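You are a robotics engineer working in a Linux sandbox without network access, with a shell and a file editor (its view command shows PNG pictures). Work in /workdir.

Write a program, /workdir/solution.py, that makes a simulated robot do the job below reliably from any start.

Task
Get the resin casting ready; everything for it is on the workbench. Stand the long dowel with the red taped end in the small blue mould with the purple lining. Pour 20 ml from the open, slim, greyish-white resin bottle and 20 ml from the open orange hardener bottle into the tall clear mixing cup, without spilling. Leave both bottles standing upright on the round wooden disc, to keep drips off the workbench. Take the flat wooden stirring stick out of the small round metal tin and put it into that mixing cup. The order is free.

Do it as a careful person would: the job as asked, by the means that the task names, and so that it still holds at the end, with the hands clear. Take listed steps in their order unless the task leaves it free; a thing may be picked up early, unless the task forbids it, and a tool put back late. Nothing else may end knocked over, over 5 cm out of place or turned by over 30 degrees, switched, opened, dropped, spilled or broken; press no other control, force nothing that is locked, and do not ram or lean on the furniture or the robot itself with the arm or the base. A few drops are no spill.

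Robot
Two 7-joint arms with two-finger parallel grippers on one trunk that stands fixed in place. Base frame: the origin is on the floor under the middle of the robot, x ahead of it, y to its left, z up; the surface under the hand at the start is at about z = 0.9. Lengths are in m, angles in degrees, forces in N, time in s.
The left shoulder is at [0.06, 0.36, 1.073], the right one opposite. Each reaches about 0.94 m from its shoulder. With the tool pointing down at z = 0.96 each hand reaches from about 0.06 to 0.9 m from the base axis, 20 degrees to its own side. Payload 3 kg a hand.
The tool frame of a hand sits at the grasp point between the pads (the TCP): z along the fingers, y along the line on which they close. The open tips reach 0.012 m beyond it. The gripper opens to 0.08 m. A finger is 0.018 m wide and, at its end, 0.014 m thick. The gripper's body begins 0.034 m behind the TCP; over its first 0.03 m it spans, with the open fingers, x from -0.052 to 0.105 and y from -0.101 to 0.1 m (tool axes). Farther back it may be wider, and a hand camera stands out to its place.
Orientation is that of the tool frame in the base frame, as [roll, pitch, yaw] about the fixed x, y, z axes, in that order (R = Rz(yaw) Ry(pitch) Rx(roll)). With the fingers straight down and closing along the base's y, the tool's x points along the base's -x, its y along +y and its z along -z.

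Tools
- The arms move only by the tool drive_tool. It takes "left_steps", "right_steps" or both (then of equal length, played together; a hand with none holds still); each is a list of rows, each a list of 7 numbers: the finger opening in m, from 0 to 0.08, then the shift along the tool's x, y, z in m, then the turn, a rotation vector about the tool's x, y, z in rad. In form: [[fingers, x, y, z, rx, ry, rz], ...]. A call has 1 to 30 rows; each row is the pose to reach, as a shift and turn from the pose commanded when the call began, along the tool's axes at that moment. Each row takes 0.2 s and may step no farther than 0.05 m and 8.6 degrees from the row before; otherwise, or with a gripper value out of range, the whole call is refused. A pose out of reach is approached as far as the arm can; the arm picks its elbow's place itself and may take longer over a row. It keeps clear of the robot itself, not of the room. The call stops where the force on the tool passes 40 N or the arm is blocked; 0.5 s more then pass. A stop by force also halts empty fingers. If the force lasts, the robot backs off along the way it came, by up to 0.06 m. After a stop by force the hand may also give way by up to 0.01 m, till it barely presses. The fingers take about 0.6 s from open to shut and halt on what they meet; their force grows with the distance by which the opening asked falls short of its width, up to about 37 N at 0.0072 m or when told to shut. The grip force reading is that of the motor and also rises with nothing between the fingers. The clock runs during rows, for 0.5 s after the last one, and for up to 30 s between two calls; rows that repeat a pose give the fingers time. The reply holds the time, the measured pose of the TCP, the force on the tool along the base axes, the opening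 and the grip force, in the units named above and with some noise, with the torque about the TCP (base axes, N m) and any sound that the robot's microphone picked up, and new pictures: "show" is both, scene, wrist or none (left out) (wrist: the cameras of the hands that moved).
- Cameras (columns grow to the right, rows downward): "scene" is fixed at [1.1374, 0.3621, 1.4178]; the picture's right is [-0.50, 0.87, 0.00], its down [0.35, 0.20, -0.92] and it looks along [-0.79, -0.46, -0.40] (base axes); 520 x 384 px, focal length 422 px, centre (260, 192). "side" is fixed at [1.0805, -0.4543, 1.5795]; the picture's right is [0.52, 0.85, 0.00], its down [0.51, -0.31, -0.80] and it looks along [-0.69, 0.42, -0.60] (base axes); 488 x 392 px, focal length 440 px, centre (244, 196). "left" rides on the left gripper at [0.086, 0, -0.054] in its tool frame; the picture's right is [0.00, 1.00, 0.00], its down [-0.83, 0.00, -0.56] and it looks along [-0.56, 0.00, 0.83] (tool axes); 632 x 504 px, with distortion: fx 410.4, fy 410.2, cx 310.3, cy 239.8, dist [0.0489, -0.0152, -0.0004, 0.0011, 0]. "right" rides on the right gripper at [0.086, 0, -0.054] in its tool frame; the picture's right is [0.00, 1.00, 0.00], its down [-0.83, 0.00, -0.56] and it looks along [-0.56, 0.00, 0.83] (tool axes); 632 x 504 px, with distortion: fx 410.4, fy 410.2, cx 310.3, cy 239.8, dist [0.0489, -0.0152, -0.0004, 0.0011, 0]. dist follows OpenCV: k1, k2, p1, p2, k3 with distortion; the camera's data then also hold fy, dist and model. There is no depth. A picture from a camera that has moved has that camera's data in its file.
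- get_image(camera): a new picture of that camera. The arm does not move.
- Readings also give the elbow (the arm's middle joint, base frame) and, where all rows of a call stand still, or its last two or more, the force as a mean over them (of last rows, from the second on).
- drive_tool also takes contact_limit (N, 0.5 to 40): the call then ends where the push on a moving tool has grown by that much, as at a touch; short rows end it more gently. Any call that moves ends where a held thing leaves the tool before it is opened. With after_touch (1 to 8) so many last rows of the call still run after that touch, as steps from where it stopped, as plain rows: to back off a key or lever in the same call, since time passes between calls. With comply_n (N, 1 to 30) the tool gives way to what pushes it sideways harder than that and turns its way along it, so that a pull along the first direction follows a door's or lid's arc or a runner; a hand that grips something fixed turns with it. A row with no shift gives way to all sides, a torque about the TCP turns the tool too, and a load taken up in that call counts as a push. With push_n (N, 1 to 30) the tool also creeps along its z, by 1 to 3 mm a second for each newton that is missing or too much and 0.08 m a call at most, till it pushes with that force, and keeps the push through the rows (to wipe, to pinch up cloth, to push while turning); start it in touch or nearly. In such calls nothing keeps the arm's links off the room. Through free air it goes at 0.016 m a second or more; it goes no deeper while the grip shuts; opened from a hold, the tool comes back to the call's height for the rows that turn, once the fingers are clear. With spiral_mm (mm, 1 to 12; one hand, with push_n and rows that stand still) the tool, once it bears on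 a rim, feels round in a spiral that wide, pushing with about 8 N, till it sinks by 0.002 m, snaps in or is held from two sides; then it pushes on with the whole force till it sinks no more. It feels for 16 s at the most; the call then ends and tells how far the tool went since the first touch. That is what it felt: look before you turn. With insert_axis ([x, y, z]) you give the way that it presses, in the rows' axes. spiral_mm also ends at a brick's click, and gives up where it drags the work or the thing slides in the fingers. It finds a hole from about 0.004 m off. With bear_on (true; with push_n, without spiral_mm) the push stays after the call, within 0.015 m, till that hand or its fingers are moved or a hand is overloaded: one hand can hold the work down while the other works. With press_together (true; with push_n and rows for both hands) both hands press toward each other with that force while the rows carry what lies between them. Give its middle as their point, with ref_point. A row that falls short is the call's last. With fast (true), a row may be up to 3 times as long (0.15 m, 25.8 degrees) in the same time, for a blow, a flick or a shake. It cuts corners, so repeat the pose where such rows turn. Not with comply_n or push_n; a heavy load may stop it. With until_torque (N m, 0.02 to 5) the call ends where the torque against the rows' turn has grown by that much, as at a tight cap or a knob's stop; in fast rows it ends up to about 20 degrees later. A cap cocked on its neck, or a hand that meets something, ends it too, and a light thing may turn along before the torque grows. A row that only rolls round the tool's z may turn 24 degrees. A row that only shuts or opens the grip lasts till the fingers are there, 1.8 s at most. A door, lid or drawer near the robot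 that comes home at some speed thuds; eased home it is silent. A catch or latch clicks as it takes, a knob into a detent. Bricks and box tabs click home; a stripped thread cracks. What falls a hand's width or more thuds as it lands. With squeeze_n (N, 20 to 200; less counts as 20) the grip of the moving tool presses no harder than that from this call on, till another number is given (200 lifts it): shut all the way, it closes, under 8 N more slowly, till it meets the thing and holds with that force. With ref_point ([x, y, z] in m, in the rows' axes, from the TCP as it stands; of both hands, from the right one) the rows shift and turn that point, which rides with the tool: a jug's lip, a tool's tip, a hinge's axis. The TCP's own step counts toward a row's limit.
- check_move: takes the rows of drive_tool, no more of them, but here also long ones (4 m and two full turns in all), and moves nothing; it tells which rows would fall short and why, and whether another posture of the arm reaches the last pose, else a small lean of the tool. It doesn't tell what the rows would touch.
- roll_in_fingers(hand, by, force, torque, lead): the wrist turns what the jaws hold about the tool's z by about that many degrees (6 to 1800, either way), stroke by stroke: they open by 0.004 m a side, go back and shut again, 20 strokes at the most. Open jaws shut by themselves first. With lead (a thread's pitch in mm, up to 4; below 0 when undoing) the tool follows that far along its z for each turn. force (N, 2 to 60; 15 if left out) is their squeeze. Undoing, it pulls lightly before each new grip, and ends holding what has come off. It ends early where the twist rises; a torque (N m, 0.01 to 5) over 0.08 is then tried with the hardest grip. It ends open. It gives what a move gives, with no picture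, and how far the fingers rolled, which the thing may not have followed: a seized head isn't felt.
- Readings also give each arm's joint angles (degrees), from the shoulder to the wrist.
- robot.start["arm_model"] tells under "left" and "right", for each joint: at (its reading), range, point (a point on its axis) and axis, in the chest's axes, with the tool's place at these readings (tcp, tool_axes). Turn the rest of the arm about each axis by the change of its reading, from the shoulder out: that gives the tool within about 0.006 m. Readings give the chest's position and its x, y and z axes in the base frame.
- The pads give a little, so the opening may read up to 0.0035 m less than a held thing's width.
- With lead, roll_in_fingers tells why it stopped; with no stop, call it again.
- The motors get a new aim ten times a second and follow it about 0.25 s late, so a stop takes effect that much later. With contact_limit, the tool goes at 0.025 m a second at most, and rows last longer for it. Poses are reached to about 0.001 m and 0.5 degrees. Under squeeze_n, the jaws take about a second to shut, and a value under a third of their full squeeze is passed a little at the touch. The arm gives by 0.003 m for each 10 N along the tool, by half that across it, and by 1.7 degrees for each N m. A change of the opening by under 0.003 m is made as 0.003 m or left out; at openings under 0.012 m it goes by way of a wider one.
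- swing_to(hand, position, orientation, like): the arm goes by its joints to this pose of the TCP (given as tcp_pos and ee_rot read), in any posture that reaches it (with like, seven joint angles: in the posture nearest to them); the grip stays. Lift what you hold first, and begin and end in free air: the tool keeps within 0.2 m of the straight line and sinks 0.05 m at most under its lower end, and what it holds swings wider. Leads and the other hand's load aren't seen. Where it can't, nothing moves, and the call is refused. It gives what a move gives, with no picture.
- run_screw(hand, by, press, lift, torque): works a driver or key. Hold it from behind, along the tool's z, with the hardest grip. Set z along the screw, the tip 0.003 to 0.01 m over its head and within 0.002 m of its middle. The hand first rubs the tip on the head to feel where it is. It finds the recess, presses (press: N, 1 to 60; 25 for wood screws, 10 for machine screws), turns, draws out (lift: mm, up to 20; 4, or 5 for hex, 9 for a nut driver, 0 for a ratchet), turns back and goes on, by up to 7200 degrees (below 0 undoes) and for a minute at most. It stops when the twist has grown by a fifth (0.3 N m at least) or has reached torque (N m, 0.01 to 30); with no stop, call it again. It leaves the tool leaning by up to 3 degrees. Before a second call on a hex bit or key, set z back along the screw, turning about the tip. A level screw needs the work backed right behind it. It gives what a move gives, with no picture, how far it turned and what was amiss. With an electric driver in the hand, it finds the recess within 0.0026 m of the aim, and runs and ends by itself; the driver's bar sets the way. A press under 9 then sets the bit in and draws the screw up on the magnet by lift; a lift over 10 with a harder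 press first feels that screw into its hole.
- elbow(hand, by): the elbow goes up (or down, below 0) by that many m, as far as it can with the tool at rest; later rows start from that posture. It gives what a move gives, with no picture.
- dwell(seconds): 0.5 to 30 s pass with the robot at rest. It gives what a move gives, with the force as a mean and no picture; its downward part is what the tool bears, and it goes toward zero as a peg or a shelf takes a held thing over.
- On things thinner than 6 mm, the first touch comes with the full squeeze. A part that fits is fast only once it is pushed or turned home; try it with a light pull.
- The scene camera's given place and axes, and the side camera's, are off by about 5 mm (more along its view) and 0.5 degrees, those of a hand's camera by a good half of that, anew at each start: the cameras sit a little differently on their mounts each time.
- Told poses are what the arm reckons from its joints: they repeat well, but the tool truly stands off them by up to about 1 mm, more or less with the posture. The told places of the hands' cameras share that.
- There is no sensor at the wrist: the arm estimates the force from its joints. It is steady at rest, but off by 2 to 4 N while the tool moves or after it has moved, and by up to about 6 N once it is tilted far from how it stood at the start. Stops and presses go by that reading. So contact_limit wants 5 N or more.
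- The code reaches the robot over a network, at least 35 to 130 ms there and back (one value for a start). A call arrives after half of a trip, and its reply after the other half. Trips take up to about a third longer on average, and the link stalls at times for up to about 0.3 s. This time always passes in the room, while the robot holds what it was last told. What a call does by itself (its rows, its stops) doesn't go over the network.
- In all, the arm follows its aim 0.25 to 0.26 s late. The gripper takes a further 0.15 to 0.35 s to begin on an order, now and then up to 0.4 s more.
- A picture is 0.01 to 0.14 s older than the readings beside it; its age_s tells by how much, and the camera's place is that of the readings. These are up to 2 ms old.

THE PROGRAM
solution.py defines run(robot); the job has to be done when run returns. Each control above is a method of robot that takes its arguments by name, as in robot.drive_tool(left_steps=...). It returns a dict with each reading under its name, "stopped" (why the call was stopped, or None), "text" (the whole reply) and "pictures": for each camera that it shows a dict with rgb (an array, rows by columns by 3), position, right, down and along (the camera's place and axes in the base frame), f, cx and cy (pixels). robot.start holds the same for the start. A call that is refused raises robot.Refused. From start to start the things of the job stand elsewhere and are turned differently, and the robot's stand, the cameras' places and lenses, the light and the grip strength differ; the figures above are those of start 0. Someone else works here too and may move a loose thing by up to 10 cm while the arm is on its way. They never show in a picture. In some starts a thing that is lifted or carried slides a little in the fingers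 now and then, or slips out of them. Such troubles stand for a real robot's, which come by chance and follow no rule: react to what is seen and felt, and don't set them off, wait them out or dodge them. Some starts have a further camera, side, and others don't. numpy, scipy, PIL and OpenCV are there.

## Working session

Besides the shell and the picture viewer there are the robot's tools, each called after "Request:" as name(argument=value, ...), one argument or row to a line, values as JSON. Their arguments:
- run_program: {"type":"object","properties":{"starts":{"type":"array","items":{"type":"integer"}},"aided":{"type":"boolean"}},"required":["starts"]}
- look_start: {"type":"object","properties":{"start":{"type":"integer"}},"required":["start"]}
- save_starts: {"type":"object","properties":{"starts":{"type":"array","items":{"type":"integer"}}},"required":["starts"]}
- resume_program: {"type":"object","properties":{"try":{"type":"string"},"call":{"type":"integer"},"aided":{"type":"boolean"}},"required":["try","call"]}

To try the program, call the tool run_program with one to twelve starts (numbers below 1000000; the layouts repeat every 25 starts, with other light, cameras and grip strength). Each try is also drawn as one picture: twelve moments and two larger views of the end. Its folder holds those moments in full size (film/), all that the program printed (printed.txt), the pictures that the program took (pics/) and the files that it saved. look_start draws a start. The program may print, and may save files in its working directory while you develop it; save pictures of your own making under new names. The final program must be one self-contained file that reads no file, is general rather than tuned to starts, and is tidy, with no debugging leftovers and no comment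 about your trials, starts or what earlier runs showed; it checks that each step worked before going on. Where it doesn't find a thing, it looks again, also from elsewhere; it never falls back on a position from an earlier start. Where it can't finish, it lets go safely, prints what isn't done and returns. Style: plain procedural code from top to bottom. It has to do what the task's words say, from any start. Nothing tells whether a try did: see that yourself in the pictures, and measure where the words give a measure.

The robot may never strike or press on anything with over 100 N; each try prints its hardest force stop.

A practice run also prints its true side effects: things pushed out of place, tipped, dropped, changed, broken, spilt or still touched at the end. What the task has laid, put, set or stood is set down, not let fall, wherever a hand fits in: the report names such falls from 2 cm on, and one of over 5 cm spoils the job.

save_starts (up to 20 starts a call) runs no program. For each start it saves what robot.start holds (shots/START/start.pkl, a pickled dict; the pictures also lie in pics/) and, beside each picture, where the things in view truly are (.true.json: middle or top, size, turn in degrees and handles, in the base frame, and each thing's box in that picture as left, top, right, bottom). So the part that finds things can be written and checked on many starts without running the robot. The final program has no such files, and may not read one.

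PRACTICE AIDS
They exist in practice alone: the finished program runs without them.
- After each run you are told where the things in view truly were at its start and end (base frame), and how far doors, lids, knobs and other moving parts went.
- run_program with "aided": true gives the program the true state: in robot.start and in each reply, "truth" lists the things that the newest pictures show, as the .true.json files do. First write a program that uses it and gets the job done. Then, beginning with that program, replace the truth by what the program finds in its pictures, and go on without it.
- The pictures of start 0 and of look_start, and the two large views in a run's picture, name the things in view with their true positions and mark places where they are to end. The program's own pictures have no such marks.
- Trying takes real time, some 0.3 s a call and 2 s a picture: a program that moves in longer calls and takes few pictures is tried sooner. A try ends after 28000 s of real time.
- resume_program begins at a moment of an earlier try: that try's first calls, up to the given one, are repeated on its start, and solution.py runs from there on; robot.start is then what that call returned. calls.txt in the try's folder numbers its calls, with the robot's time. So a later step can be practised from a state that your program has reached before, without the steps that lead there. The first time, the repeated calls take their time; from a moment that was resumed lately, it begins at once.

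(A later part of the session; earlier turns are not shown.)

```bash
cd /workdir && ls && cat dev/build.sh && wc -l src/*
```

```text
crops.py
dev
lay.py
mont.py
pics
runs
shots
solution.py
src
src_old1
start0
#!/bin/bash
# usage: build.sh final | build.sh dev [extra files]
cd /workdir
if [ "$1" = final ]; then cat src/p*.py | sed '/^ *#DEV/,/^ *#END/d' > solution.py
else shift; cat src/p*.py dev/hooks.py "$@" > solution.py; fi
python3 -c "import ast;ast.parse(open('solution.py').read())" && wc -l solution.py
  135 src/p1_base.py
  151 src/p2_camera.py
  300 src/p3_find.py
  138 src/p4_plan.py
  253 src/p5_move.py
  385 src/p6_pour.py
  315 src/p7_rods.py
   60 src/p8_job.py
 1737 total
```

```bash
cd /workdir && dev/build.sh final && sed -n 1,520p solution.py
```

```text
1620 solution.py
"""Get the resin casting ready.

Both hand cameras survey the workbench before each step, to find the things and to see what is done.
The right arm pours from each bottle, reading the amount off the level in the bottle, and stands it on the disc.
Then the stirring stick goes into the mixing cup and the dowel into the mould, with the free hand looking on.
Lengths are in m, angles in degrees and volumes in ml, unless a name or a comment says otherwise.
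"""
from collections import Counter
from types import SimpleNamespace

import cv2
import numpy as np
from scipy import ndimage
from scipy.optimize import least_squares
from scipy.spatial import cKDTree
from scipy.spatial.transform import Rotation

BENCH = 0.9
BACK = -0.16  # no part of an arm may go farther back, where the shelf is
WORK_AREA = (0.15, 0.95, -0.7, 0.7)
CELL = 0.005
HOVER, SURVEY_HEIGHT = 1.2, 1.28
CAMERA = np.array([0.086, 0.0, -0.054])
UP = np.array([0.0, 0.0, 1.0])
NOTHING = np.zeros((0, 3))
HANDS = ('left', 'right')

# Sizes of the things. An outline lists (radius, height) of a round thing from its foot to its top.
BOTTLE = np.array([(0.019, 0.0), (0.021, 0.003), (0.021, 0.096), (0.0115, 0.105), (0.0115, 0.1195)])
CUP_RADIUS, CUP_HEIGHT = 0.0375, 0.0945
DISC_RADIUS, DISC_HEIGHT = 0.11, 0.018
TIN_RADIUS, TIN_HEIGHT = 0.027, 0.068
MOULD_RADIUS, MOULD_TOP = 0.024, 0.05
DOWEL_LENGTH, DOWEL_RADIUS, TAPE_LENGTH = 0.24, 0.0035, 0.05
STICK_LENGTH, STICK_WIDTH = 0.114, 0.01

# The least score at which a thing counts as found.
SURE = {'cup': 0.6, 'disc': 0.45, 'tin': 0.35, 'mould': 0.25, 'resin': 0.6, 'hardener': 0.55,
        'stick': 0.5, 'dowel': 0.4, 'standing dowel': 0.6}

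# Where the left hand takes its survey pictures, as (x, y, azimuth, pitch); the right hand mirrors it.
SURVEY = [(0.50, 0.45, 80, 90), (0.42, 0.52, 0, 110), (0.42, 0.32, 0, 110), (0.40, 0.10, 0, 110), (0.52, 0.05, 70, 90),
          (0.58, 0.05, 0, 90), (0.60, 0.25, 0, 90), (0.58, 0.45, 0, 90), (0.50, 0.45, -90, 90), (0.38, 0.63, -50, 90)]


# ---------------------------------------------------------------- geometry

def unit(v):
    v = np.asarray(v, float)
    return v / np.linalg.norm(v, axis=-1, keepdims=True)


def turn(axis, degrees):
    return cv2.Rodrigues(unit(axis) * np.radians(degrees))[0]


def rotvec(matrix):
    return Rotation.from_matrix(matrix).as_rotvec()


def heading(azimuth):
    return np.array([np.cos(np.radians(azimuth)), np.sin(np.radians(azimuth)), 0.0])


def bearing(v):
    return np.degrees(np.arctan2(v[1], v[0]))


def at_height(xy, z):
    return np.array([xy[0], xy[1], z])


def aim(azimuth, pitch):
    """Tool axes with the fingers along azimuth, pitch below the level; under 90 the camera is underneath."""
    return turn(UP, azimuth) @ turn([0, 1, 0], pitch - 90) @ np.diag([-1.0, 1.0, -1.0])


def frame(position, axes):
    """A pose as a 4 x 4 matrix."""
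    pose = np.eye(4)
    pose[:3, :3], pose[:3, 3] = axes, position
    return pose


def shifted(pose, by):
    return frame(pose[:3, 3] + by, pose[:3, :3])


def raised(pose, z):
    return frame(at_height(pose[:3, 3], z), pose[:3, :3])


def carried(pose, points):
    """Points given in a pose's own axes, in the axes in which that pose is given."""
    return np.asarray(points) @ pose[:3, :3].T + pose[:3, 3]


def gap(a, b):
    """The distance and the angle between two poses."""
    return np.linalg.norm(a[:3, 3] - b[:3, 3]), np.degrees(np.linalg.norm(rotvec(a[:3, :3].T @ b[:3, :3])))


def in_steps(path, length, angle):
    """The poses that lead from a path's first pose through the others, in steps of at most this length and angle."""
    poses = []
    for a, b in zip(path, path[1:]):
        count = max(1, int(np.ceil(max(np.divide(gap(a, b), (length, angle))) - 1e-6)))
        shift, spin = b[:3, 3] - a[:3, 3], rotvec(a[:3, :3].T @ b[:3, :3])
        poses += [frame(a[:3, 3] + k * shift, a[:3, :3] @ cv2.Rodrigues(k * spin)[0]) for k in np.arange(1, count + 1) / count]
    return poses


def apart(a, b):
    """The distance between places as seen from above."""
    return np.linalg.norm((a - b)[..., :2], axis=-1)


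def variants(middle, spans, counts):
    """All combinations of values that lie evenly within spans of the middle ones, as rows."""
    values = [np.linspace(m - s, m + s, n) for m, s, n in zip(middle, spans, counts)]
    return np.stack(np.meshgrid(*values), -1).reshape(-1, len(values))


def slides(pivot, changes):
    """Poses that shift a thing and turn it about a pivot; a change is a shift, then turns about z, y and x."""
    poses = np.tile(np.eye(4), (len(changes), 1, 1))
    poses[:, :3, :3] = Rotation.from_euler('zyx', changes[:, 3:], degrees=True).as_matrix()
    poses[:, :3, 3] = pivot + changes[:, :3] - poses[:, :3, :3] @ pivot
    return poses


def circle(centre, radius, count=72):
    a = np.linspace(0, 2 * np.pi, count, endpoint=False)
    return np.asarray(centre) + radius * np.stack([np.cos(a), np.sin(a), 0 * a], -1)


# ---------------------------------------------------------------- pictures

def make_view(picture, opening, mount):
    """A hand camera's picture with its log colours and a mask that leaves out the fingers."""
    rows, cols = np.indices(picture['rgb'].shape[:2])
    f, cx, cy = picture['f'], picture['cx'], picture['cy']
    fingers = (rows > cy + 0.24 * f) & (np.abs(cols - cx) > f * (5 * opening - 0.08))
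    view = {'rgb': picture['rgb'], 'free': (~fingers).astype(np.float32),
            'log': np.log(cv2.GaussianBlur(picture['rgb'].astype(np.float32), (0, 0), 0.7) + 6),
            'K': np.array([[f, 0, cx], [0, picture.get('fy', f), cy], [0, 0, 1]]),
            'dist': np.array(picture.get('dist', np.zeros(5)), float),
            'told': (np.array(picture['position']), np.stack([picture[k] for k in ('right', 'down', 'along')], -1))}
    view['eye'], view['axes'] = mounted(view, mount)
    return view


def mounted(view, mount):
    """The camera's place and axes, with the shift and turn by which it sits off its told place."""
    eye, axes = view['told']
    return eye + axes @ mount[:3], axes @ cv2.Rodrigues(mount[3:])[0]


def project(view, points):
    """Pixels of points; those far outside the field of view land outside the picture."""
    p = (np.asarray(points) - view['eye']) @ view['axes']
    z = np.maximum(p[..., 2], 1e-4)
    x, y = np.clip(p[..., 0] / z, -1.3, 1.3), np.clip(p[..., 1] / z, -1.3, 1.3)
    k1, k2, p1, p2, k3 = view['dist']
    r = x * x + y * y
    g = 1 + r * (k1 + r * (k2 + r * k3))
    K = view['K']
    return np.stack([K[0, 2] + K[0, 0] * (x * g + 2 * p1 * x * y + p2 * (r + 2 * x * x)),
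                     K[1, 2] + K[1, 1] * (y * g + p1 * (r + 2 * y * y) + 2 * p2 * x * y)], -1).astype(np.float32)


def hide(view, points):
    """Leave the part of a view that a thing with these points covers out of its mask."""
    cv2.fillConvexPoly(view['free'], cv2.convexHull(project(view, points).astype(np.int32)), 0)


def rays(view, pixels):
    """Directions, in the camera's axes, in which it sees these pixels."""
    xy = cv2.undistortPoints(np.asarray(pixels, float).reshape(-1, 1, 2), view['K'], view['dist'])[:, 0]
    return np.c_[xy, np.ones(len(xy))]


def on_plane(eye, directions, z):
    return eye + directions * ((z - eye[..., 2]) / directions[:, 2])[:, None]


def sample(image, pixels):
    """The image's values at an array of pixels of any shape; 0 outside the picture."""
    flat = pixels.reshape(-1, pixels.shape[-2], 2)
    values = cv2.remap(image, flat[..., 0], flat[..., 1], cv2.INTER_LINEAR)
    return values.reshape(pixels.shape[:-1] + image.shape[2:])


def level_grid(area, step, z):
    """Points of a level plane over area = (x from, x to, y from, y to); rows go along x."""
    x, y = np.meshgrid(np.arange(area[0], area[1], step), np.arange(area[2], area[3], step), indexing='ij')
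    return np.stack([x, y, np.full_like(x, z)], -1).astype(np.float32)


def around(xy, reach):
    return xy[0] - reach, xy[0] + reach, xy[1] - reach, xy[1] + reach


def bench_marks(view):
    """Stains and holes of the bench top: their places, descriptors and viewing rays."""
    grid = level_grid(WORK_AREA, 0.001, BENCH)
    pixels = project(view, grid)
    seen = cv2.erode((sample(view['free'], pixels) > 0.99).astype(np.uint8), np.ones((21, 21)))
    grey = view['log'].mean(-1)
    detail = sample(grey - cv2.GaussianBlur(grey, (0, 0), 12), pixels)
    points, descriptors = cv2.SIFT_create(600, contrastThreshold=0.03).detectAndCompute(
        np.clip(128 + 300 * detail, 0, 255).astype(np.uint8), seen)
    if len(points) < 2:
        return None
    places = np.array([(WORK_AREA[0] + 0.001 * k.pt[1], WORK_AREA[2] + 0.001 * k.pt[0], BENCH) for k in points])
    return places, descriptors, rays(view, project(view, places))


def calibrate(views):
    """Find how a hand camera sits on its mount, so that all its views agree about the bench top."""
    marks = [bench_marks(view) for view in views]
    pairs = []
    for i, a in enumerate(marks):
        for j, b in enumerate(marks[:i]):
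            if a is not None and b is not None:
                near = np.linalg.norm(a[0][:, None] - b[0][None], axis=-1) < 0.025
                pairs += [(i, j, a[2][m[0].queryIdx], b[2][m[0].trainIdx])
                          for m in cv2.BFMatcher().knnMatch(a[1], b[1], 1, mask=near.astype(np.uint8))
                          if m and m[0].distance < 200]
    if len(pairs) < 60:
        return np.zeros(6)
    first, second, rays_first, rays_second = (np.array(column) for column in zip(*pairs))
    spread = np.repeat([0.003, 0.005], 3)

    def misfit(x):
        eyes, axes = (np.array(column) for column in zip(*[mounted(view, x) for view in views]))
        a = on_plane(eyes[first], np.einsum('nij,nj->ni', axes[first], rays_first), BENCH)
        b = on_plane(eyes[second], np.einsum('nij,nj->ni', axes[second], rays_second), BENCH)
        return np.r_[(a - b)[:, :2].ravel(), 0.0005 * x / spread]

    x = np.zeros(6)
    for scale in (0.003, 0.0007):
        x = least_squares(misfit, x, loss='cauchy', f_scale=scale, x_scale=spread).x
    return x


def bench_colour(views):
    """The bench top's median log colour in these views of one camera."""
    grid = level_grid((0.28, 0.9, -0.5, 0.5), 0.01, BENCH)
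    values = []
    for view in views:
        pixels = project(view, grid)
        values.append(sample(view['log'], pixels)[sample(view['free'], pixels) > 0.99])
    return np.median(np.vstack(values), 0)


def tint(view, bench):
    """Add brightness, red over green and green over blue, all reckoned from the bench top's."""
    colour = view['log'] - bench
    view['light'] = colour.mean(-1)
    view['red'] = colour[..., 0] - colour[..., 1]
    view['yellow'] = colour[..., 1] - colour[..., 2]


def above(value, low, high):
    """Rises from 0 at low to 1 at high."""
    return np.clip((value - low) / (high - low), 0, 1)


def blur(image, sigma):
    return cv2.GaussianBlur(image, (0, 0), sigma)


def edge_layers(view):
    """The strength of a view's edges, from coarse to fine."""
    edges = np.tanh(np.sqrt(np.square(np.gradient(view['log'], axis=(0, 1))).sum((0, 3))) / 0.1)
    return [blur(edges, sigma) - blur(edges, 3 * sigma + 2) for sigma in (4, 2, 1)]


def likeness(patterns, pattern):
    """From -1 to 1: how much each of some patterns is like a given one."""
    return unit(patterns - patterns.mean(-1, keepdims=True)) @ unit(pattern - pattern.mean())


# ---------------------------------------------------------------- finding things

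def ring_kernel(radius, step, width):
    """Weights along a ring, and the ring's outward direction along rows and columns."""
    n = int((radius + 3 * width) / step) + 1
    rows, cols = np.mgrid[-n:n + 1, -n:n + 1] * step
    r = np.hypot(rows, cols) + 1e-9
    weight = np.exp(-0.5 * ((r - radius) / width) ** 2)
    return [(weight * k / weight.sum()).astype(np.float32) for k in (1, rows / r, cols / r)]


def ring_mean(image, radius, step, width=None):
    return cv2.filter2D(image, -1, ring_kernel(radius, step, width or 0.7 * step)[0], borderType=cv2.BORDER_CONSTANT)


def ring_edge(image, seen, radius, step, contrast):
    """From -1 to 1: how much of a ring round each point is an edge with the higher values outside."""
    image = blur(image, 0.7)
    slopes = np.gradient(image)
    size = np.hypot(*slopes) + contrast
    kernels = ring_kernel(radius, step, 0.7 * step)[1:]
    return sum(cv2.filter2D(s * seen / size, -1, k, borderType=cv2.BORDER_CONSTANT) for s, k in zip(slopes, kernels))


def cup_evidence(view, pixels, seen, step):
    """The cup's rim is a thin, bluish line."""
    blue = sample(-view['red'] - view['yellow'], pixels)
    line = np.tanh((blur(blue, 0.0007 / step) - blur(blue, 0.002 / step)) / 0.012) * seen
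    inner, rim, outer = (ring_mean(line, CUP_RADIUS + d, step) for d in (-0.003, 0, 0.003))
    return rim - np.maximum(inner, outer)


def disc_evidence(view, pixels, seen, step):
    """The disc's top is lighter than its side and its shadow."""
    return -ring_edge(sample(view['light'], pixels), seen, DISC_RADIUS - 0.001, step, 0.02)


def tin_evidence(view, pixels, seen, step):
    """The tin's mouth is dark and colourless."""
    dark = sample(above(view['light'], -0.8, -1.2) * above(view['yellow'], -0.6, -0.45), pixels) * seen
    edge = ring_edge(sample(view['light'], pixels), seen, TIN_RADIUS - 0.001, step, 0.05)
    return np.maximum(edge, 0) * ring_mean(dark, 0.017, step, 0.004)


def mould_evidence(view, pixels, seen, step):
    """The mould's lining is a purple ring round a dark hole."""
    purple = sample(above(view['yellow'], -0.5, -0.7) * above(view['red'], -0.05, 0.1), pixels) * seen
    dark = sample(above(view['light'], -0.6, -1.1), pixels) * seen
    ring = ring_mean(purple, 0.0205, step, 0.002) - ring_mean(purple, 0.028, step, 0.002)
    return ring * ring_mean(dark, 0.005, step, 0.003)


RINGS = {'cup': (cup_evidence, (CUP_RADIUS, CUP_HEIGHT), 0.001),
         'disc': (disc_evidence, (DISC_RADIUS, DISC_HEIGHT), 0.0015),
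         'tin': (tin_evidence, (TIN_RADIUS, TIN_HEIGHT), 0.001),
         'mould': (mould_evidence, (MOULD_RADIUS, MOULD_TOP - 0.002), 0.001)}


def best_place(total, weight, grid, least):
    """The place with the best mean evidence, and that evidence; a place seen less than least times scores lower."""
    score = total / np.maximum(weight, least)
    place = grid[np.unravel_index(np.argmax(score), score.shape)]
    return at_height(place, BENCH).astype(float), float(score.max())


def find_ring(name, views, area, least):
    """The foot of a round thing, found by the ring that its top makes at its own height."""
    evidence, (radius, height), step = RINGS[name]
    grid = level_grid(np.add(area, np.array([-1, 1, -1, 1]) * radius), step, BENCH + height)
    total, weight = np.zeros((2,) + grid.shape[:2])
    for view in views:
        pixels = project(view, grid)
        seen = cv2.erode((sample(view['free'], pixels) > 0.99).astype(np.float32), np.ones((7, 7)))
        if min(seen.any(0).sum(), seen.any(1).sum()) > 5:
            box = ndimage.find_objects(seen.astype(int))[0]
            total[box] += evidence(view, pixels[box], seen[box], step)
            weight[box] += ring_mean(seen[box], radius, step)
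    inner = (slice(int(radius / step), -int(radius / step)),) * 2
    return best_place(total[inner], weight[inner], grid[inner], least)


def bottle_cue(name, view):
    """From 0 to 1 for each pixel: how much it looks like the lower part of that bottle."""
    red, yellow = view['red'], view['yellow']
    if name == 'resin':
        return above(red, -0.11, -0.18) * above(red, -0.45, -0.35) * above(yellow, -0.12, -0.2) * above(yellow, -0.6, -0.45)
    return above(red, 0.1, 0.22) * above(red, 0.95, 0.75) * above(yellow, -0.15, 0.0)


def find_bottle(name, views, area, least, ground):
    """The foot of a slim upright column of the bottle's colour, with other colours beside and before it."""
    grid = level_grid(area, 0.003, ground)
    heights = (0.01, 0.03, 0.05, 0.07, 0.09) if name == 'resin' else (0.008, 0.018, 0.028)
    total, weight = np.zeros((2,) + grid.shape[:2])
    for view in views:
        cue = blur(bottle_cue(name, view), 1.0)
        front = unit((view['eye'] - grid) * [1, 1, 0] + 1e-6)
        side = np.cross(front, UP)

        def shade(across, forward, levels):
            return np.mean([sample(cue, project(view, grid + across * side + forward * front + h * UP)) for h in levels], 0)

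        seen = np.prod([sample(view['free'], project(view, grid + h * UP)) for h in (heights[0], heights[-1])], 0)
        inside = (shade(0.013, 0, heights) + shade(-0.013, 0, heights) + shade(0, 0.014, heights[:1])) / 3
        outside = (shade(0.028, 0, heights[::2]) + shade(-0.028, 0, heights[::2]) + shade(0, 0.03, [0])) / 3
        total += seen * (inside - 1.2 * outside)
        weight += seen
    foot, score = best_place(total, weight, grid, least)
    return fit_bottle(name, views, at_height(foot, ground)), score


def bottle_outline(foot, axis, eye, radius, heights):
    """Points on the outline of a bottle's body as seen from eye, and the outward direction at each.

    foot and axis may hold many poses. The points go up both sides, then along the front of the foot."""
    foot, axis = foot[..., None, :], axis[..., None, :]
    offset = eye - foot
    front = offset - (offset * axis).sum(-1, keepdims=True) * axis
    graze = np.arccos(np.minimum(radius / np.linalg.norm(front, axis=-1, keepdims=True), 1))
    front = unit(front)
    side = np.cross(axis, front)
    share = np.r_[np.ones(len(heights)), -np.ones(len(heights)), np.linspace(-0.7, 0.7, 9)][:, None]
    level = np.r_[heights, heights, np.full(9, 0.0012)][:, None]
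    on_foot = (np.abs(share) < 1)
    radial = np.cos(share * graze) * front + np.sin(share * graze) * side
    points = foot + level * axis + (radius - 0.0008 * on_foot) * radial
    out = unit(np.cross(np.where(on_foot, np.cross(axis, radial), axis), points - eye))
    return points, out * np.sign((out * (radial - on_foot * axis)).sum(-1, keepdims=True))


def outline_fit(name, view, foot, axis, width):
    """For each point of a bottle's outline: how clear its edge is in the picture, and whether it is in view."""
    if name == 'resin':
        image, radius, heights = -view['red'] - view['yellow'], BOTTLE[1, 0], np.linspace(0.006, 0.07, 12)
    else:
        image, radius, heights = view['red'] + 0.5 * view['yellow'], BOTTLE[1, 0] - 0.0005, np.linspace(0.005, 0.035, 12)
    points, out = bottle_outline(foot, axis, view['eye'], radius, heights)
    out = out * width * np.linalg.norm(points - view['eye'], axis=-1, keepdims=True) / view['K'][0, 0]
    inner, outer = project(view, points - out), project(view, points + out)
    image = blur(image, 0.5 * width)
    seen = (sample(view['free'], inner) > 0.99) & (sample(view['free'], outer) > 0.99)
    return np.tanh((sample(image, inner) - sample(image, outer)) / 0.25) * seen, seen


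def fit_bottle(name, views, foot):
    """Refine a standing bottle's place by its outline."""
    for reach, width in ((0.008, 3.0), (0.002, 1.5)):
        feet = level_grid(around(foot, reach), reach / 6, foot[2]).reshape(-1, 3)
        score = sum(outline_fit(name, view, feet, UP[None], width)[0].mean(-1) for view in views)
        foot = feet[np.argmax(score)].astype(float)
    return foot


def find(name, views, area, ground=BENCH):
    """The foot of one of the round things and how sure that is, from 0 to 1."""
    least = min(2.5, 0.8 * len(views))
    return find_ring(name, views, area, least) if name in RINGS else find_bottle(name, views, area, least, ground)


def strip(view, image, starts, ends, shares, offset):
    """The image along segments and to either side of them by offset, and which of these points are in view."""
    points = starts[:, None] + shares[:, None] * (ends - starts)[:, None]
    side = offset * unit(np.cross((ends - starts)[:, None], points - view['eye']))
    pixels = [project(view, points + k * side) for k in (0, -1, 1)]
    return *(sample(image, p) for p in pixels), sample(view['free'], pixels[0]) > 0.99


def ridge(view, starts, ends, shares, offset):
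    """From 0 to 1 along segments: how much their colour differs, in the same way, from that on both sides."""
    mid, left, right, seen = strip(view, view['log'], starts, ends, shares, offset)
    return np.tanh(np.sqrt(np.maximum(((mid - left) * (mid - right)).sum(-1), 0)) / 0.3) * seen, seen


def tape_cue(view):
    return above(view['red'], 0.3, 0.7) * above(view['yellow'], 0.0, -0.15)


def dowel_fit(views, tips, ends, least=1.5):
    """For segments from the taped tip to the bare end: how well the tape with its ends, and the bare wood, show along them."""
    taped = TAPE_LENGTH / DOWEL_LENGTH
    near = np.array([0.004, 0.009, 0.014])
    tape, tape_seen, wood, wood_seen = np.zeros((4, len(tips)))
    for view in views:
        red = tape_cue(view)
        mid, left, right, seen = strip(view, red, tips, ends, np.linspace(0.01, taped - 0.01, 10), 0.008)
        inner, outer = (strip(view, red, tips, ends, np.r_[sign * near, taped - sign * near], 0.008) for sign in (1, -1))
        seen = np.c_[seen, inner[3] & outer[3]]
        tape += (np.c_[mid - np.maximum(left, right), inner[0] - outer[0]] * seen).mean(-1)
        tape_seen += seen.mean(-1)
        shaft, seen = ridge(view, tips, ends, np.linspace(taped + 0.02, 0.99, 24), 0.0055)
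        wood += shaft.mean(-1)
        wood_seen += seen.mean(-1)
    return tape / np.maximum(tape_seen, least), wood / np.maximum(wood_seen, least)


def find_dowel(views):
    """The taped tip and the bare end of the dowel where it lies, and how sure that is."""
    grid = level_grid(WORK_AREA, 0.002, BENCH + DOWEL_RADIUS)
    reds, seens = zip(*[(sample(tape_cue(v), p), sample(v['free'], p)) for v in views for p in [project(v, grid)]])
    labels, count = ndimage.label(np.sum(np.multiply(reds, seens), 0) > 0.3 * np.maximum(np.sum(seens, 0), 1))
    best = (None, None, 0.0)
    for label in range(1, count + 1):
        blob = grid[labels == label]
        if not 25 < len(blob) < 300:
            continue
        ways = np.array([heading(a) for a in np.arange(0, 360, 0.5)])
        tips = blob.mean(0) - 0.5 * TAPE_LENGTH * ways
        k = np.argmax(np.sum(dowel_fit(views, tips, tips + DOWEL_LENGTH * ways), 0))
        tip, way = tips[k], ways[k]
        for reach in (0.006, 0.002):
            ahead, near, far = variants([0] * 3, [reach] * 3, [9] * 3).T[..., None]
            side = np.cross(UP, way)
            tips, ways = tip + ahead * way + near * side, unit(DOWEL_LENGTH * way + (far - near) * side)
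            tape, wood = dowel_fit(views, tips, tips + DOWEL_LENGTH * ways)
            k = np.argmax(tape + wood)
            tip, way = tips[k], ways[k]
        if min(tape[k], wood[k]) > best[2]:
            best = (tip, tip + DOWEL_LENGTH * way, min(tape[k], wood[k]))
    return best


def stick_fit(views, feet, ways, facing):
    """For sticks with a flat face toward facing: how clear the edges are of the half that is away from the foot."""
    across = unit(np.cross(ways, facing))[:, None]
    line = feet[:, None] + np.linspace(0.06, STICK_LENGTH - 0.006, 10)[:, None] * ways[:, None]
    tip = (feet + STICK_LENGTH * ways)[:, None]
    edges = np.concatenate([line + 0.5 * STICK_WIDTH * across, line - 0.5 * STICK_WIDTH * across, tip, tip], 1)
    out = np.concatenate([across.repeat(10, 1), -across.repeat(10, 1), ways[:, None].repeat(2, 1)], 1)
    total, weight = np.zeros((2, len(feet)))
    for view in views:
        inner, outer = project(view, edges - 0.0015 * out), project(view, edges + 0.0015 * out)
        wood = above(sample(view['light'], inner), -1.1, -0.8) * above(sample(view['yellow'], inner), -0.3, -0.2)
        step = np.linalg.norm(sample(view['log'], inner) - sample(view['log'], outer), axis=-1)
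        seen = (sample(view['free'], inner) > 0.99) & (sample(view['free'], outer) > 0.99)
        total += (np.tanh(step / 0.25) * wood * seen).mean(-1)
        weight += seen.mean(-1)
```

```bash
cd /workdir && sed -n 520,960p solution.py
```

```text
        weight += seen.mean(-1)
    return total / np.maximum(weight, min(1.5, 0.8 * len(views)))


def find_stick(views, tin):
    """The foot and direction of the stick that leans on the tin's rim, and how sure that is."""
    best = np.array([180.0, 0.0, 68.0, TIN_RADIUS - 0.005])
    for spans, counts in (((180, 30, 18, 0), (91, 7, 10, 1)), ((4, 10, 6, 0.003), (9, 9, 9, 5))):
        tries = variants(best, spans, counts)
        on_rim, skew, slope = np.radians(np.minimum(tries[:, :3], [720, 90, 89])).T
        rests = tin + np.stack([np.cos(on_rim), np.sin(on_rim), 0 * slope], -1) * tries[:, 3:] + TIN_HEIGHT * UP
        ways = np.stack([np.cos(on_rim + skew) * np.cos(slope), np.sin(on_rim + skew) * np.cos(slope), np.sin(slope)], -1)
        feet = rests - ways * (TIN_HEIGHT - 0.003) / ways[:, 2:]
        score = stick_fit(views, feet, ways, UP) * (apart(feet, tin) < TIN_RADIUS)
        k = np.argmax(score)
        best = tries[k]
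    return feet[k], ways[k], float(score[k])


def find_standing_dowel(views, mould):
    """The tip and the upper end of the dowel where it leans in the mould, and how sure that is."""
    best = np.array([180.0, 30.0, 0.0, 0.0])
    for spans, counts in (((180, 20, 0, 0), (241, 21, 1, 1)), ((4, 4, 0.006, 0.006), (9, 9, 5, 5))):
        tries = variants(best, spans, counts)
        azimuth, lean = np.radians(tries[:, :2]).T
        ways = np.stack([np.cos(azimuth) * np.sin(lean), np.sin(azimuth) * np.sin(lean), np.cos(lean)], -1)
        tips = mould + np.c_[tries[:, 2:], np.full(len(tries), 0.033)] - 0.018 * ways
        score = dowel_fit(views, tips, tips + DOWEL_LENGTH * ways)[1]
        k = np.argmax(score)
        best = tries[k]
    return tips[k], tips[k] + DOWEL_LENGTH * ways[k], float(score[k])


def ground_cues(view):
    """Masks of the pixels that show the bench top's wood, and of those that show it or blue paper on it."""
    red, yellow, light = view['red'], view['yellow'], view['light']
    wood = (np.abs(red - 0.01) < 0.14) & (np.abs(yellow - 0.06) < 0.24) & (light > -0.9)
    glare = (np.abs(red) < 0.12) & (yellow > -0.24) & (yellow < 0) & (light > 0.1)
    paper = (np.abs(red + 0.52) < 0.1) & (np.abs(yellow + 0.47) < 0.1) & (light > -0.4)
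    return [cv2.morphologyEx(mask.astype(np.float32), cv2.MORPH_OPEN, np.ones((7, 7))) * view['free']
            for mask in (wood | glare, wood | glare | paper)]


def find_clutter(views):
    """Points that fill what stands on the bench: a place is empty where some view looks through it onto the ground."""
    floor = level_grid(WORK_AREA, CELL, BENCH)
    woods, grounds = zip(*[ground_cues(view) for view in views])
    bare = np.sum([sample(wood, project(view, floor)) for view, wood in zip(views, woods)], 0) > 1.5
    outline = cv2.convexHull(cv2.findNonZero(ndimage.binary_opening(bare, iterations=3).astype(np.uint8)))
    bench = cv2.erode(cv2.fillConvexPoly(np.zeros(bare.shape, np.float32), outline, 1), np.ones((5, 5)))
    points, rising = [], bench > 0
    for height in np.arange(0.02, 0.17, 0.01):
        grid = floor + height * UP
        empty, seen = np.zeros((2,) + bare.shape)
        for view, ground in zip(views, grounds):
            pixels = project(view, grid)
            behind = grid + (grid - view['eye']) * height / (view['eye'][2] - BENCH - height)
            cells = ((behind - floor[0, 0])[..., 1::-1] / CELL).astype(np.float32)
            empty += sample(ground, pixels)
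            seen += sample(view['free'], pixels) * sample(bench, cells)
        filled = rising & (seen > (0.5 if points else 1.5)) & (empty < 0.5)
        points.append(grid[filled])
        rising = ndimage.binary_dilation(filled, iterations=2)
    return np.vstack(points)

# ---------------------------------------------------------------- planning

def box_shell(*spans):
    """Points on the faces of a box, given by its spans along x, y and z."""
    points = np.stack(np.meshgrid(*[np.linspace(a, b, int((b - a) / 0.014) + 2) for a, b in spans]), -1).reshape(-1, 3)
    return points[np.isclose(points[..., None], spans).any((1, 2))]


def column(foot, radius, height):
    """Points on the wall of an upright cylinder."""
    return np.vstack([circle(foot + h * UP, radius, int(700 * radius)) for h in np.arange(height, 0, -0.01)])


def without(points, foot, radius):
    return points[apart(points, foot) > radius]


def fingers(opening):
    """Points on the fingers, in the tool's axes."""
    return np.array([(x, sign * (opening / 2 + y), z) for x in (-0.009, 0.009) for sign in (-1, 1)
                     for z in np.linspace(-0.03, 0.012, 6) for y in (0, 0.017 - 0.25 * z)])


# The gripper's body, its plug, the camera with its stalk, and the wrist, in the tool's axes.
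PALM = box_shell((-0.028, 0.028), (-0.101, 0.101), (-0.11, -0.035))
HAND = np.vstack([PALM,
                  box_shell((-0.055, -0.028), (-0.02, 0.02), (-0.085, -0.042)),
                  box_shell((0.072, 0.115), (-0.022, 0.022), (-0.095, -0.048)),
                  box_shell((0.028, 0.072), (-0.015, 0.015), (-0.11, -0.075)),
                  circle([0, 0, -0.11], 0.088, 36), circle([0, 0, -0.15], 0.088, 36),
                  *[circle([0, 0, z], 0.05, 18) for z in np.arange(-0.29, -0.16, 0.03)]])
LINK_RADIUS = 0.055


def arm_model(start, hand):
    """An arm's joints as twists in the base frame, with its tool's pose at the joint angles 'at'."""
    told = start['arm_model'][hand]
    chest = frame(start['chest position'], np.array(start['chest axes']).T)
    points, axes = carried(chest, told['point']), unit(told['axis']) @ chest[:3, :3].T
    twists = np.zeros((7, 4, 4))
    twists[:, :3, :3], twists[:, :3, 3] = np.cross(np.eye(3), axes[:, None]), np.cross(points, axes)
    tool = chest @ frame(told['tcp'], Rotation.from_matrix(np.array(told['tool_axes']).T).as_matrix())
    return SimpleNamespace(at=np.radians(told['at']), limits=np.radians(told['range']).T, twists=twists, tool=tool,
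                           points=np.c_[points, np.ones(7)], axes=np.c_[axes, np.zeros(7)])


def forward(arm, joints):
    """The tool's pose, and a point and the axis of each joint."""
    angle = (joints - arm.at)[:, None, None]
    links = np.eye(4) + np.sin(angle) * arm.twists + (1 - np.cos(angle)) * arm.twists @ arm.twists
    for i in range(1, 7):
        links[i] = links[i - 1] @ links[i]
    return links[6] @ arm.tool, *(np.einsum('nij,nj->ni', links[:, :3], v) for v in (arm.points, arm.axes))


def inverse(arm, pose, joints):
    """Joint angles near the given ones that bring the tool to a pose, or None."""
    low, high = arm.limits
    for _ in range(40):
        tool, points, axes = forward(arm, joints)
        error = np.concatenate([pose[:3, 3] - tool[:3, 3], 0.3 * cv2.Rodrigues(pose[:3, :3] @ tool[:3, :3].T)[0][:, 0]])
        if np.abs(error).max() < 0.001:
            return joints
        jacobian = np.hstack([np.cross(axes, tool[:3, 3] - points), 0.3 * axes]).T
        freedom = np.clip(np.minimum(joints - low, high - joints) / 0.5, 0.02, 1)
        step = freedom * (jacobian.T @ np.linalg.solve((jacobian * freedom) @ jacobian.T + 1e-4 * np.eye(6), error))
        joints = np.clip(joints + step * min(1, 0.4 / np.abs(step).max()), low + 0.03, high - 0.03)
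    return None


def postures(arm, pose):
    """Some sets of joint angles, all with the elbow raised, that bring the tool to a pose."""
    seeds = [np.radians([-0.8 * swivel, 0, swivel, 110, 0, 80, arm.limits[:, 6].mean() * 180 / np.pi + roll])
             for swivel in (-45, 0, 45) for roll in (-70, 70)]
    found = []
    for joints in (inverse(arm, pose, seed) for seed in seeds):
        if joints is not None and all(np.abs(joints - other).max() > 0.3 for other in found):
            found.append(joints)
    return found


def forearm(arm, joints):
    """The centres of balls that fill an arm from its elbow to its wrist."""
    _, points, axes = forward(arm, joints)
    return [share * points[3] + (1 - share) * points[4] + across * axes[5]
            for share in (0, 0.2, 0.4, 0.7, 1) for across in (-0.075, 0, 0.075)]


def arm_surface(arm, joints):
    """Points on the outside of a whole arm."""
    tool, points, axes = forward(arm, joints)
    centres = [*forearm(arm, joints), *np.linspace(points[1] - 0.2 * UP, points[1], 5), *np.linspace(points[1], points[3], 7),
               points[1] - 0.075 * axes[1], points[1] + 0.075 * axes[1]]
    ball = LINK_RADIUS * unit(box_shell(*[(-0.025, 0.025)] * 3))
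    return np.vstack([carried(tool, HAND), *[centre + ball for centre in centres]])


def hand_room(poses, obstacles, load):
    """The least distance of the hand from the obstacles and the bench top; its load may come nearer to them."""
    points = np.array([carried(pose, np.vstack([HAND, load])) for pose in poses])
    distance = obstacles.query(points, distance_upper_bound=0.04)[0]
    distance[:, len(HAND):] = 3 * distance[:, len(HAND):] - 0.012
    return min(distance.min(), points[:, :len(HAND), 2].min() - BENCH - 0.005, 0.04)


def rehearse(arm, joints, poses, obstacles):
    """How far, at the least, the joints stay from their limits and the links from the obstacles along these poses."""
    slack, centres = 180.0, []
    for pose in poses:
        joints = inverse(arm, pose, joints)
        if joints is None:
            return 0.0, 0.0
        unstretched = joints[3] - np.radians(30)
        slack = min(slack, np.degrees(min(unstretched, *(joints - arm.limits[0]), *(arm.limits[1] - joints))))
        centres.append(forearm(arm, joints))
    centres = np.vstack(centres)
    nearest = obstacles.query(centres, distance_upper_bound=0.1)[0].min()
    return slack, min(nearest, centres[:, 2].min() - BENCH, centres[:, 0].min() - BACK) - LINK_RADIUS


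def ranked(arm, paths, obstacles, joints, load):
    """The paths that the arm can follow without touching anything, best first, as (merit, key, posture at the start).

    paths maps keys to lists of poses. Without joints, the arm may take any posture at a path's start."""
    found = []
    for key, path in paths.items():
        if hand_room(path, obstacles, load) < 0.006:
            continue
        poses = in_steps(path, 0.03, 12)
        room = hand_room(poses, obstacles, load)
        if room < 0.006:
            continue
        for start in postures(arm, path[0]) if joints is None else [joints]:
            slack, link_room = rehearse(arm, start, poses, obstacles)
            if slack > 4 and link_room > 0.006:
                found.append((1 / (20 / slack + 0.03 / min(room, link_room)), key, start))
    return sorted(found, key=lambda entry: -entry[0])

# ---------------------------------------------------------------- moving and looking

class Trouble(Exception):
    """A step did not work out."""


def tool_pose(job, hand):
    return frame(job.now[hand + '_tcp_pos'], Rotation.from_euler('xyz', job.now[hand + '_ee_rot'], degrees=True).as_matrix())


def joint_angles(job, hand):
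    return np.radians(job.now[hand + '_joint angles'])


def finger_gap(job, hand):
    return job.now[hand + '_gripper_width']


def holds(job, hand):
    """Whether the fingers are shut on something."""
    return job.opening[hand] == 0 and finger_gap(job, hand) > 0.0006


def play(job, hand, poses, **options):
    """Drive through poses, one for each row; tells why the arm stopped early, or None."""
    for first in range(0, len(poses), 30):
        to_tool = np.linalg.inv(tool_pose(job, hand))
        steps = [to_tool @ pose for pose in poses[first:first + 30]]
        rows = [[job.opening[hand], *step[:3, 3].tolist(), *rotvec(step[:3, :3]).tolist()] for step in steps]
        job.now = job.robot.drive_tool(**{hand + '_steps': rows}, **options)
        if job.now['stopped']:
            return job.now['stopped']
        distance, angle = gap(tool_pose(job, hand), poses[first + len(rows) - 1])
        if distance > 0.006 or angle > 2.5:
            return f'it fell short by {distance:.3f} m and {angle:.0f} degrees'
    return None


def move(job, hand, *path, pace=0.04, swing=7, **options):
    """Go through the poses of a path in straight lines; pace and swing are the most that a row shifts and turns."""
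    poses = in_steps([tool_pose(job, hand), *path], pace, swing)
    stopped = play(job, hand, poses + poses[-1:], **options)
    if stopped:
        raise Trouble(f'the {hand} arm stopped: {stopped}')


def set_fingers(job, hand, opening):
    job.opening[hand] = opening
    play(job, hand, [tool_pose(job, hand)] * 3)


def swing_to(job, hand, pose, joints):
    """Go by the joints to a pose high above the bench."""
    try:
        job.now = job.robot.swing_to(hand=hand, position=pose[:3, 3].tolist(), like=np.degrees(joints).tolist(),
                                     orientation=Rotation.from_matrix(pose[:3, :3]).as_euler('xyz', degrees=True).tolist())
    except job.robot.Refused as refusal:
        raise Trouble(f'the {hand} arm did not swing: {refusal}') from refusal
    if job.now['stopped']:
        raise Trouble(f"the {hand} arm stopped: {job.now['stopped']}")


def touch(job, hand, pose):
    """Creep toward a pose until the tool meets something; tells whether it did."""
    for _ in range(5):
        before = tool_pose(job, hand)
        stopped = play(job, hand, in_steps([before, pose], 0.0015, 1), contact_limit=6)
        if not stopped or gap(before, tool_pose(job, hand))[0] < 0.001:
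            break
    return bool(stopped)


def side(hand):
    return 1 if hand == 'left' else -1


def other(hand):
    return 'right' if hand == 'left' else 'left'


def hovering(job, hand, pose, z):
    """A pose moved to height z and drawn into the arm's easy reach."""
    shoulder = at_height(job.arm[hand].points[0], z)
    offset = at_height(pose[:3, 3], z) - shoulder
    return frame(shoulder + unit(offset) * np.clip(np.linalg.norm(offset), 0.33, 0.62), pose[:3, :3])


def park(job, hand):
    """Bring an empty hand to its resting place, high up at its own side."""
    rest, pose = frame([0.38, 0.55 * side(hand), 1.33], aim(0, 90)), tool_pose(job, hand)
    if pose[2, 3] < SURVEY_HEIGHT - 0.02:
        path = [pose, raised(pose, max(pose[2, 3], HOVER - 0.06)), hovering(job, hand, pose, SURVEY_HEIGHT)]
        play(job, hand, in_steps(path, 0.04, 7))
    if gap(pose, rest)[0] > 0.01:
        try:
            swing_to(job, hand, rest, np.radians([-15, -35, -15, 118, -10, 92, -28]))
        except Trouble:
            move(job, hand, rest)


def picture(job, hand):
    """A hand camera's picture, taken once the arm has come to rest."""
    job.now = job.robot.dwell(seconds=0.5)
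    return job.robot.get_image(camera=hand)['pictures'][hand]


def look(job, hand):
    view = make_view(picture(job, hand), finger_gap(job, hand), job.mount[hand])
    tint(view, job.bench[hand])
    return view


def survey_half(job, hand, shift):
    """Picture a hand's half of the bench from all round; the first survey also calibrates its camera."""
    job.opening[hand] = 0.08
    views = []
    for x, y, azimuth, pitch in SURVEY:
        pose = frame(shift + [x, y * side(hand), SURVEY_HEIGHT], aim(azimuth * side(hand), pitch))
        move(job, hand, pose, pace=0.045, swing=8)
        views.append(make_view(picture(job, hand), 0.08, np.zeros(6)))
    park(job, hand)
    if hand not in job.mount:
        job.mount[hand] = calibrate(views)
    for view in views:
        view['eye'], view['axes'] = mounted(view, job.mount[hand])
    job.bench[hand] = bench_colour(views)
    for view in views:
        tint(view, job.bench[hand])
    return views


def survey(job):
    """Picture the whole bench and map what stands on it; after each setback the viewpoints differ."""
    shift = 0.025 * heading(130 * job.setbacks) * (job.setbacks > 0)
    for hand in HANDS:
        park(job, hand)
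    job.views = []
    for hand in HANDS:
        job.views += survey_half(job, hand, shift)
    job.clutter = find_clutter(job.views)
    job.found, job.rods = {}, {}


def locate(job, name):
    """The foot of one of the round things in the latest survey."""
    if name not in job.found:
        for area in [around(job.seen[name], 0.03), WORK_AREA] if name in job.seen else [WORK_AREA]:
            foot, score = find(name, job.views, area)
            if score > SURE[name] and (area == WORK_AREA or apart(foot, job.seen[name]) < 0.005):
                break
        else:
            raise Trouble(f'the {name} is not to be found')
        job.found[name] = job.seen[name] = foot
    return job.found[name]


def relocate(job, name, foot):
    """Note that one of the round things has been moved since the survey."""
    job.clutter = without(job.clutter, job.found[name], RINGS[name][1][0] + 0.02)
    job.found[name] = job.seen[name] = foot


def obstacles_round(job, *names):
    """What stands on the bench, with the tin and these further holders as their bare walls."""
    points = np.vstack([job.clutter, *job.rods.values()])
    for name in ('tin', *names):
        radius, height = RINGS[name][1]
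        points = np.vstack([without(points, locate(job, name), radius + 0.02), column(locate(job, name), radius, height)])
    return points


def options(job, hand, paths, obstacles, load, joints=None):
    """The paths that are clear of the obstacles and of the other arm, best first."""
    others = arm_surface(job.arm[other(hand)], joint_angles(job, other(hand)))
    return ranked(job.arm[hand], paths, cKDTree(np.vstack([obstacles, others])), joints, load)


def best_untried(job, found, what):
    """The key and the posture of the best of some options, those tried before counting less."""
    if not found:
        raise Trouble(f'there is no clear way to {what}')
    _, key, joints = max(found, key=lambda option: option[0] / 3 ** job.tried[what, option[1]])
    job.tried[what, key] += 1
    return key, joints


def choose(job, hand, paths, obstacles, load, what):
    """The key of the best path that starts from the arm's present posture."""
    return best_untried(job, options(job, hand, paths, obstacles, load, joint_angles(job, hand)), what)[0]


def lookouts(hand, place, facing=None):
    """Ways down to poses from which a hand's camera sees a place, looking along facing if that is given."""
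    paths = {}
    for azimuth in range(0, 181, 15):
        way = heading(-azimuth * side(hand))
        for pitch, distance in ((65, 0.33), (80, 0.33), (66, 0.41)) if facing is None or abs(way @ facing) > 0.6 else ():
            axes = aim(bearing(way), pitch)
            pose = frame(at_height(place - distance * way, BENCH + 0.27) - axes @ CAMERA, axes)
            paths[azimuth, pitch] = [raised(pose, SURVEY_HEIGHT), pose]
    return paths


def watch(job, hand, name, place, facing=None):
    """Have a free hand find a thing near a place, from up to three lookouts; returns its foot and the view."""
    paths = lookouts(hand, place, facing)
    for _ in range(3):
        key, joints = best_untried(job, options(job, hand, paths, obstacles_round(job, 'cup'), NOTHING), f'look at the {name}')
        high, pose = paths[key]
        paths = {further: path for further, path in paths.items() if abs(further[0] - key[0]) > 20}
        job.opening[hand] = 0.08
        swing_to(job, hand, high, joints)
        move(job, hand, pose)
        view = look(job, hand)
        park(job, hand)
        foot, score = find(name, [view], around(place, 0.12))
        if score > SURE[name]:
            return foot, view
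    raise Trouble(f'the {name} is no longer near its place')


def put_back(job, hand, lift):
    """Set a held thing down where it was taken from; lift is the path on which it was raised."""
    way = unit(lift[1][:3, 3] - lift[0][:3, 3])
    move(job, hand, *lift[:0:-1], shifted(lift[0], 0.025 * way), pace=0.02)
    touch(job, hand, shifted(lift[0], -0.003 * way))


def let_go(job):
    """Open the fingers a little and take both hands out of the way."""
    for hand in HANDS:
        set_fingers(job, hand, min(0.08, max(job.opening[hand], finger_gap(job, hand) + 0.02)))
    for hand in sorted(HANDS, key=lambda hand: -tool_pose(job, hand)[2, 3]):
        park(job, hand)

# ---------------------------------------------------------------- the bottles

# The tool's pose in a bottle's axes: from behind and above, with the camera underneath, facing the bottle.
```

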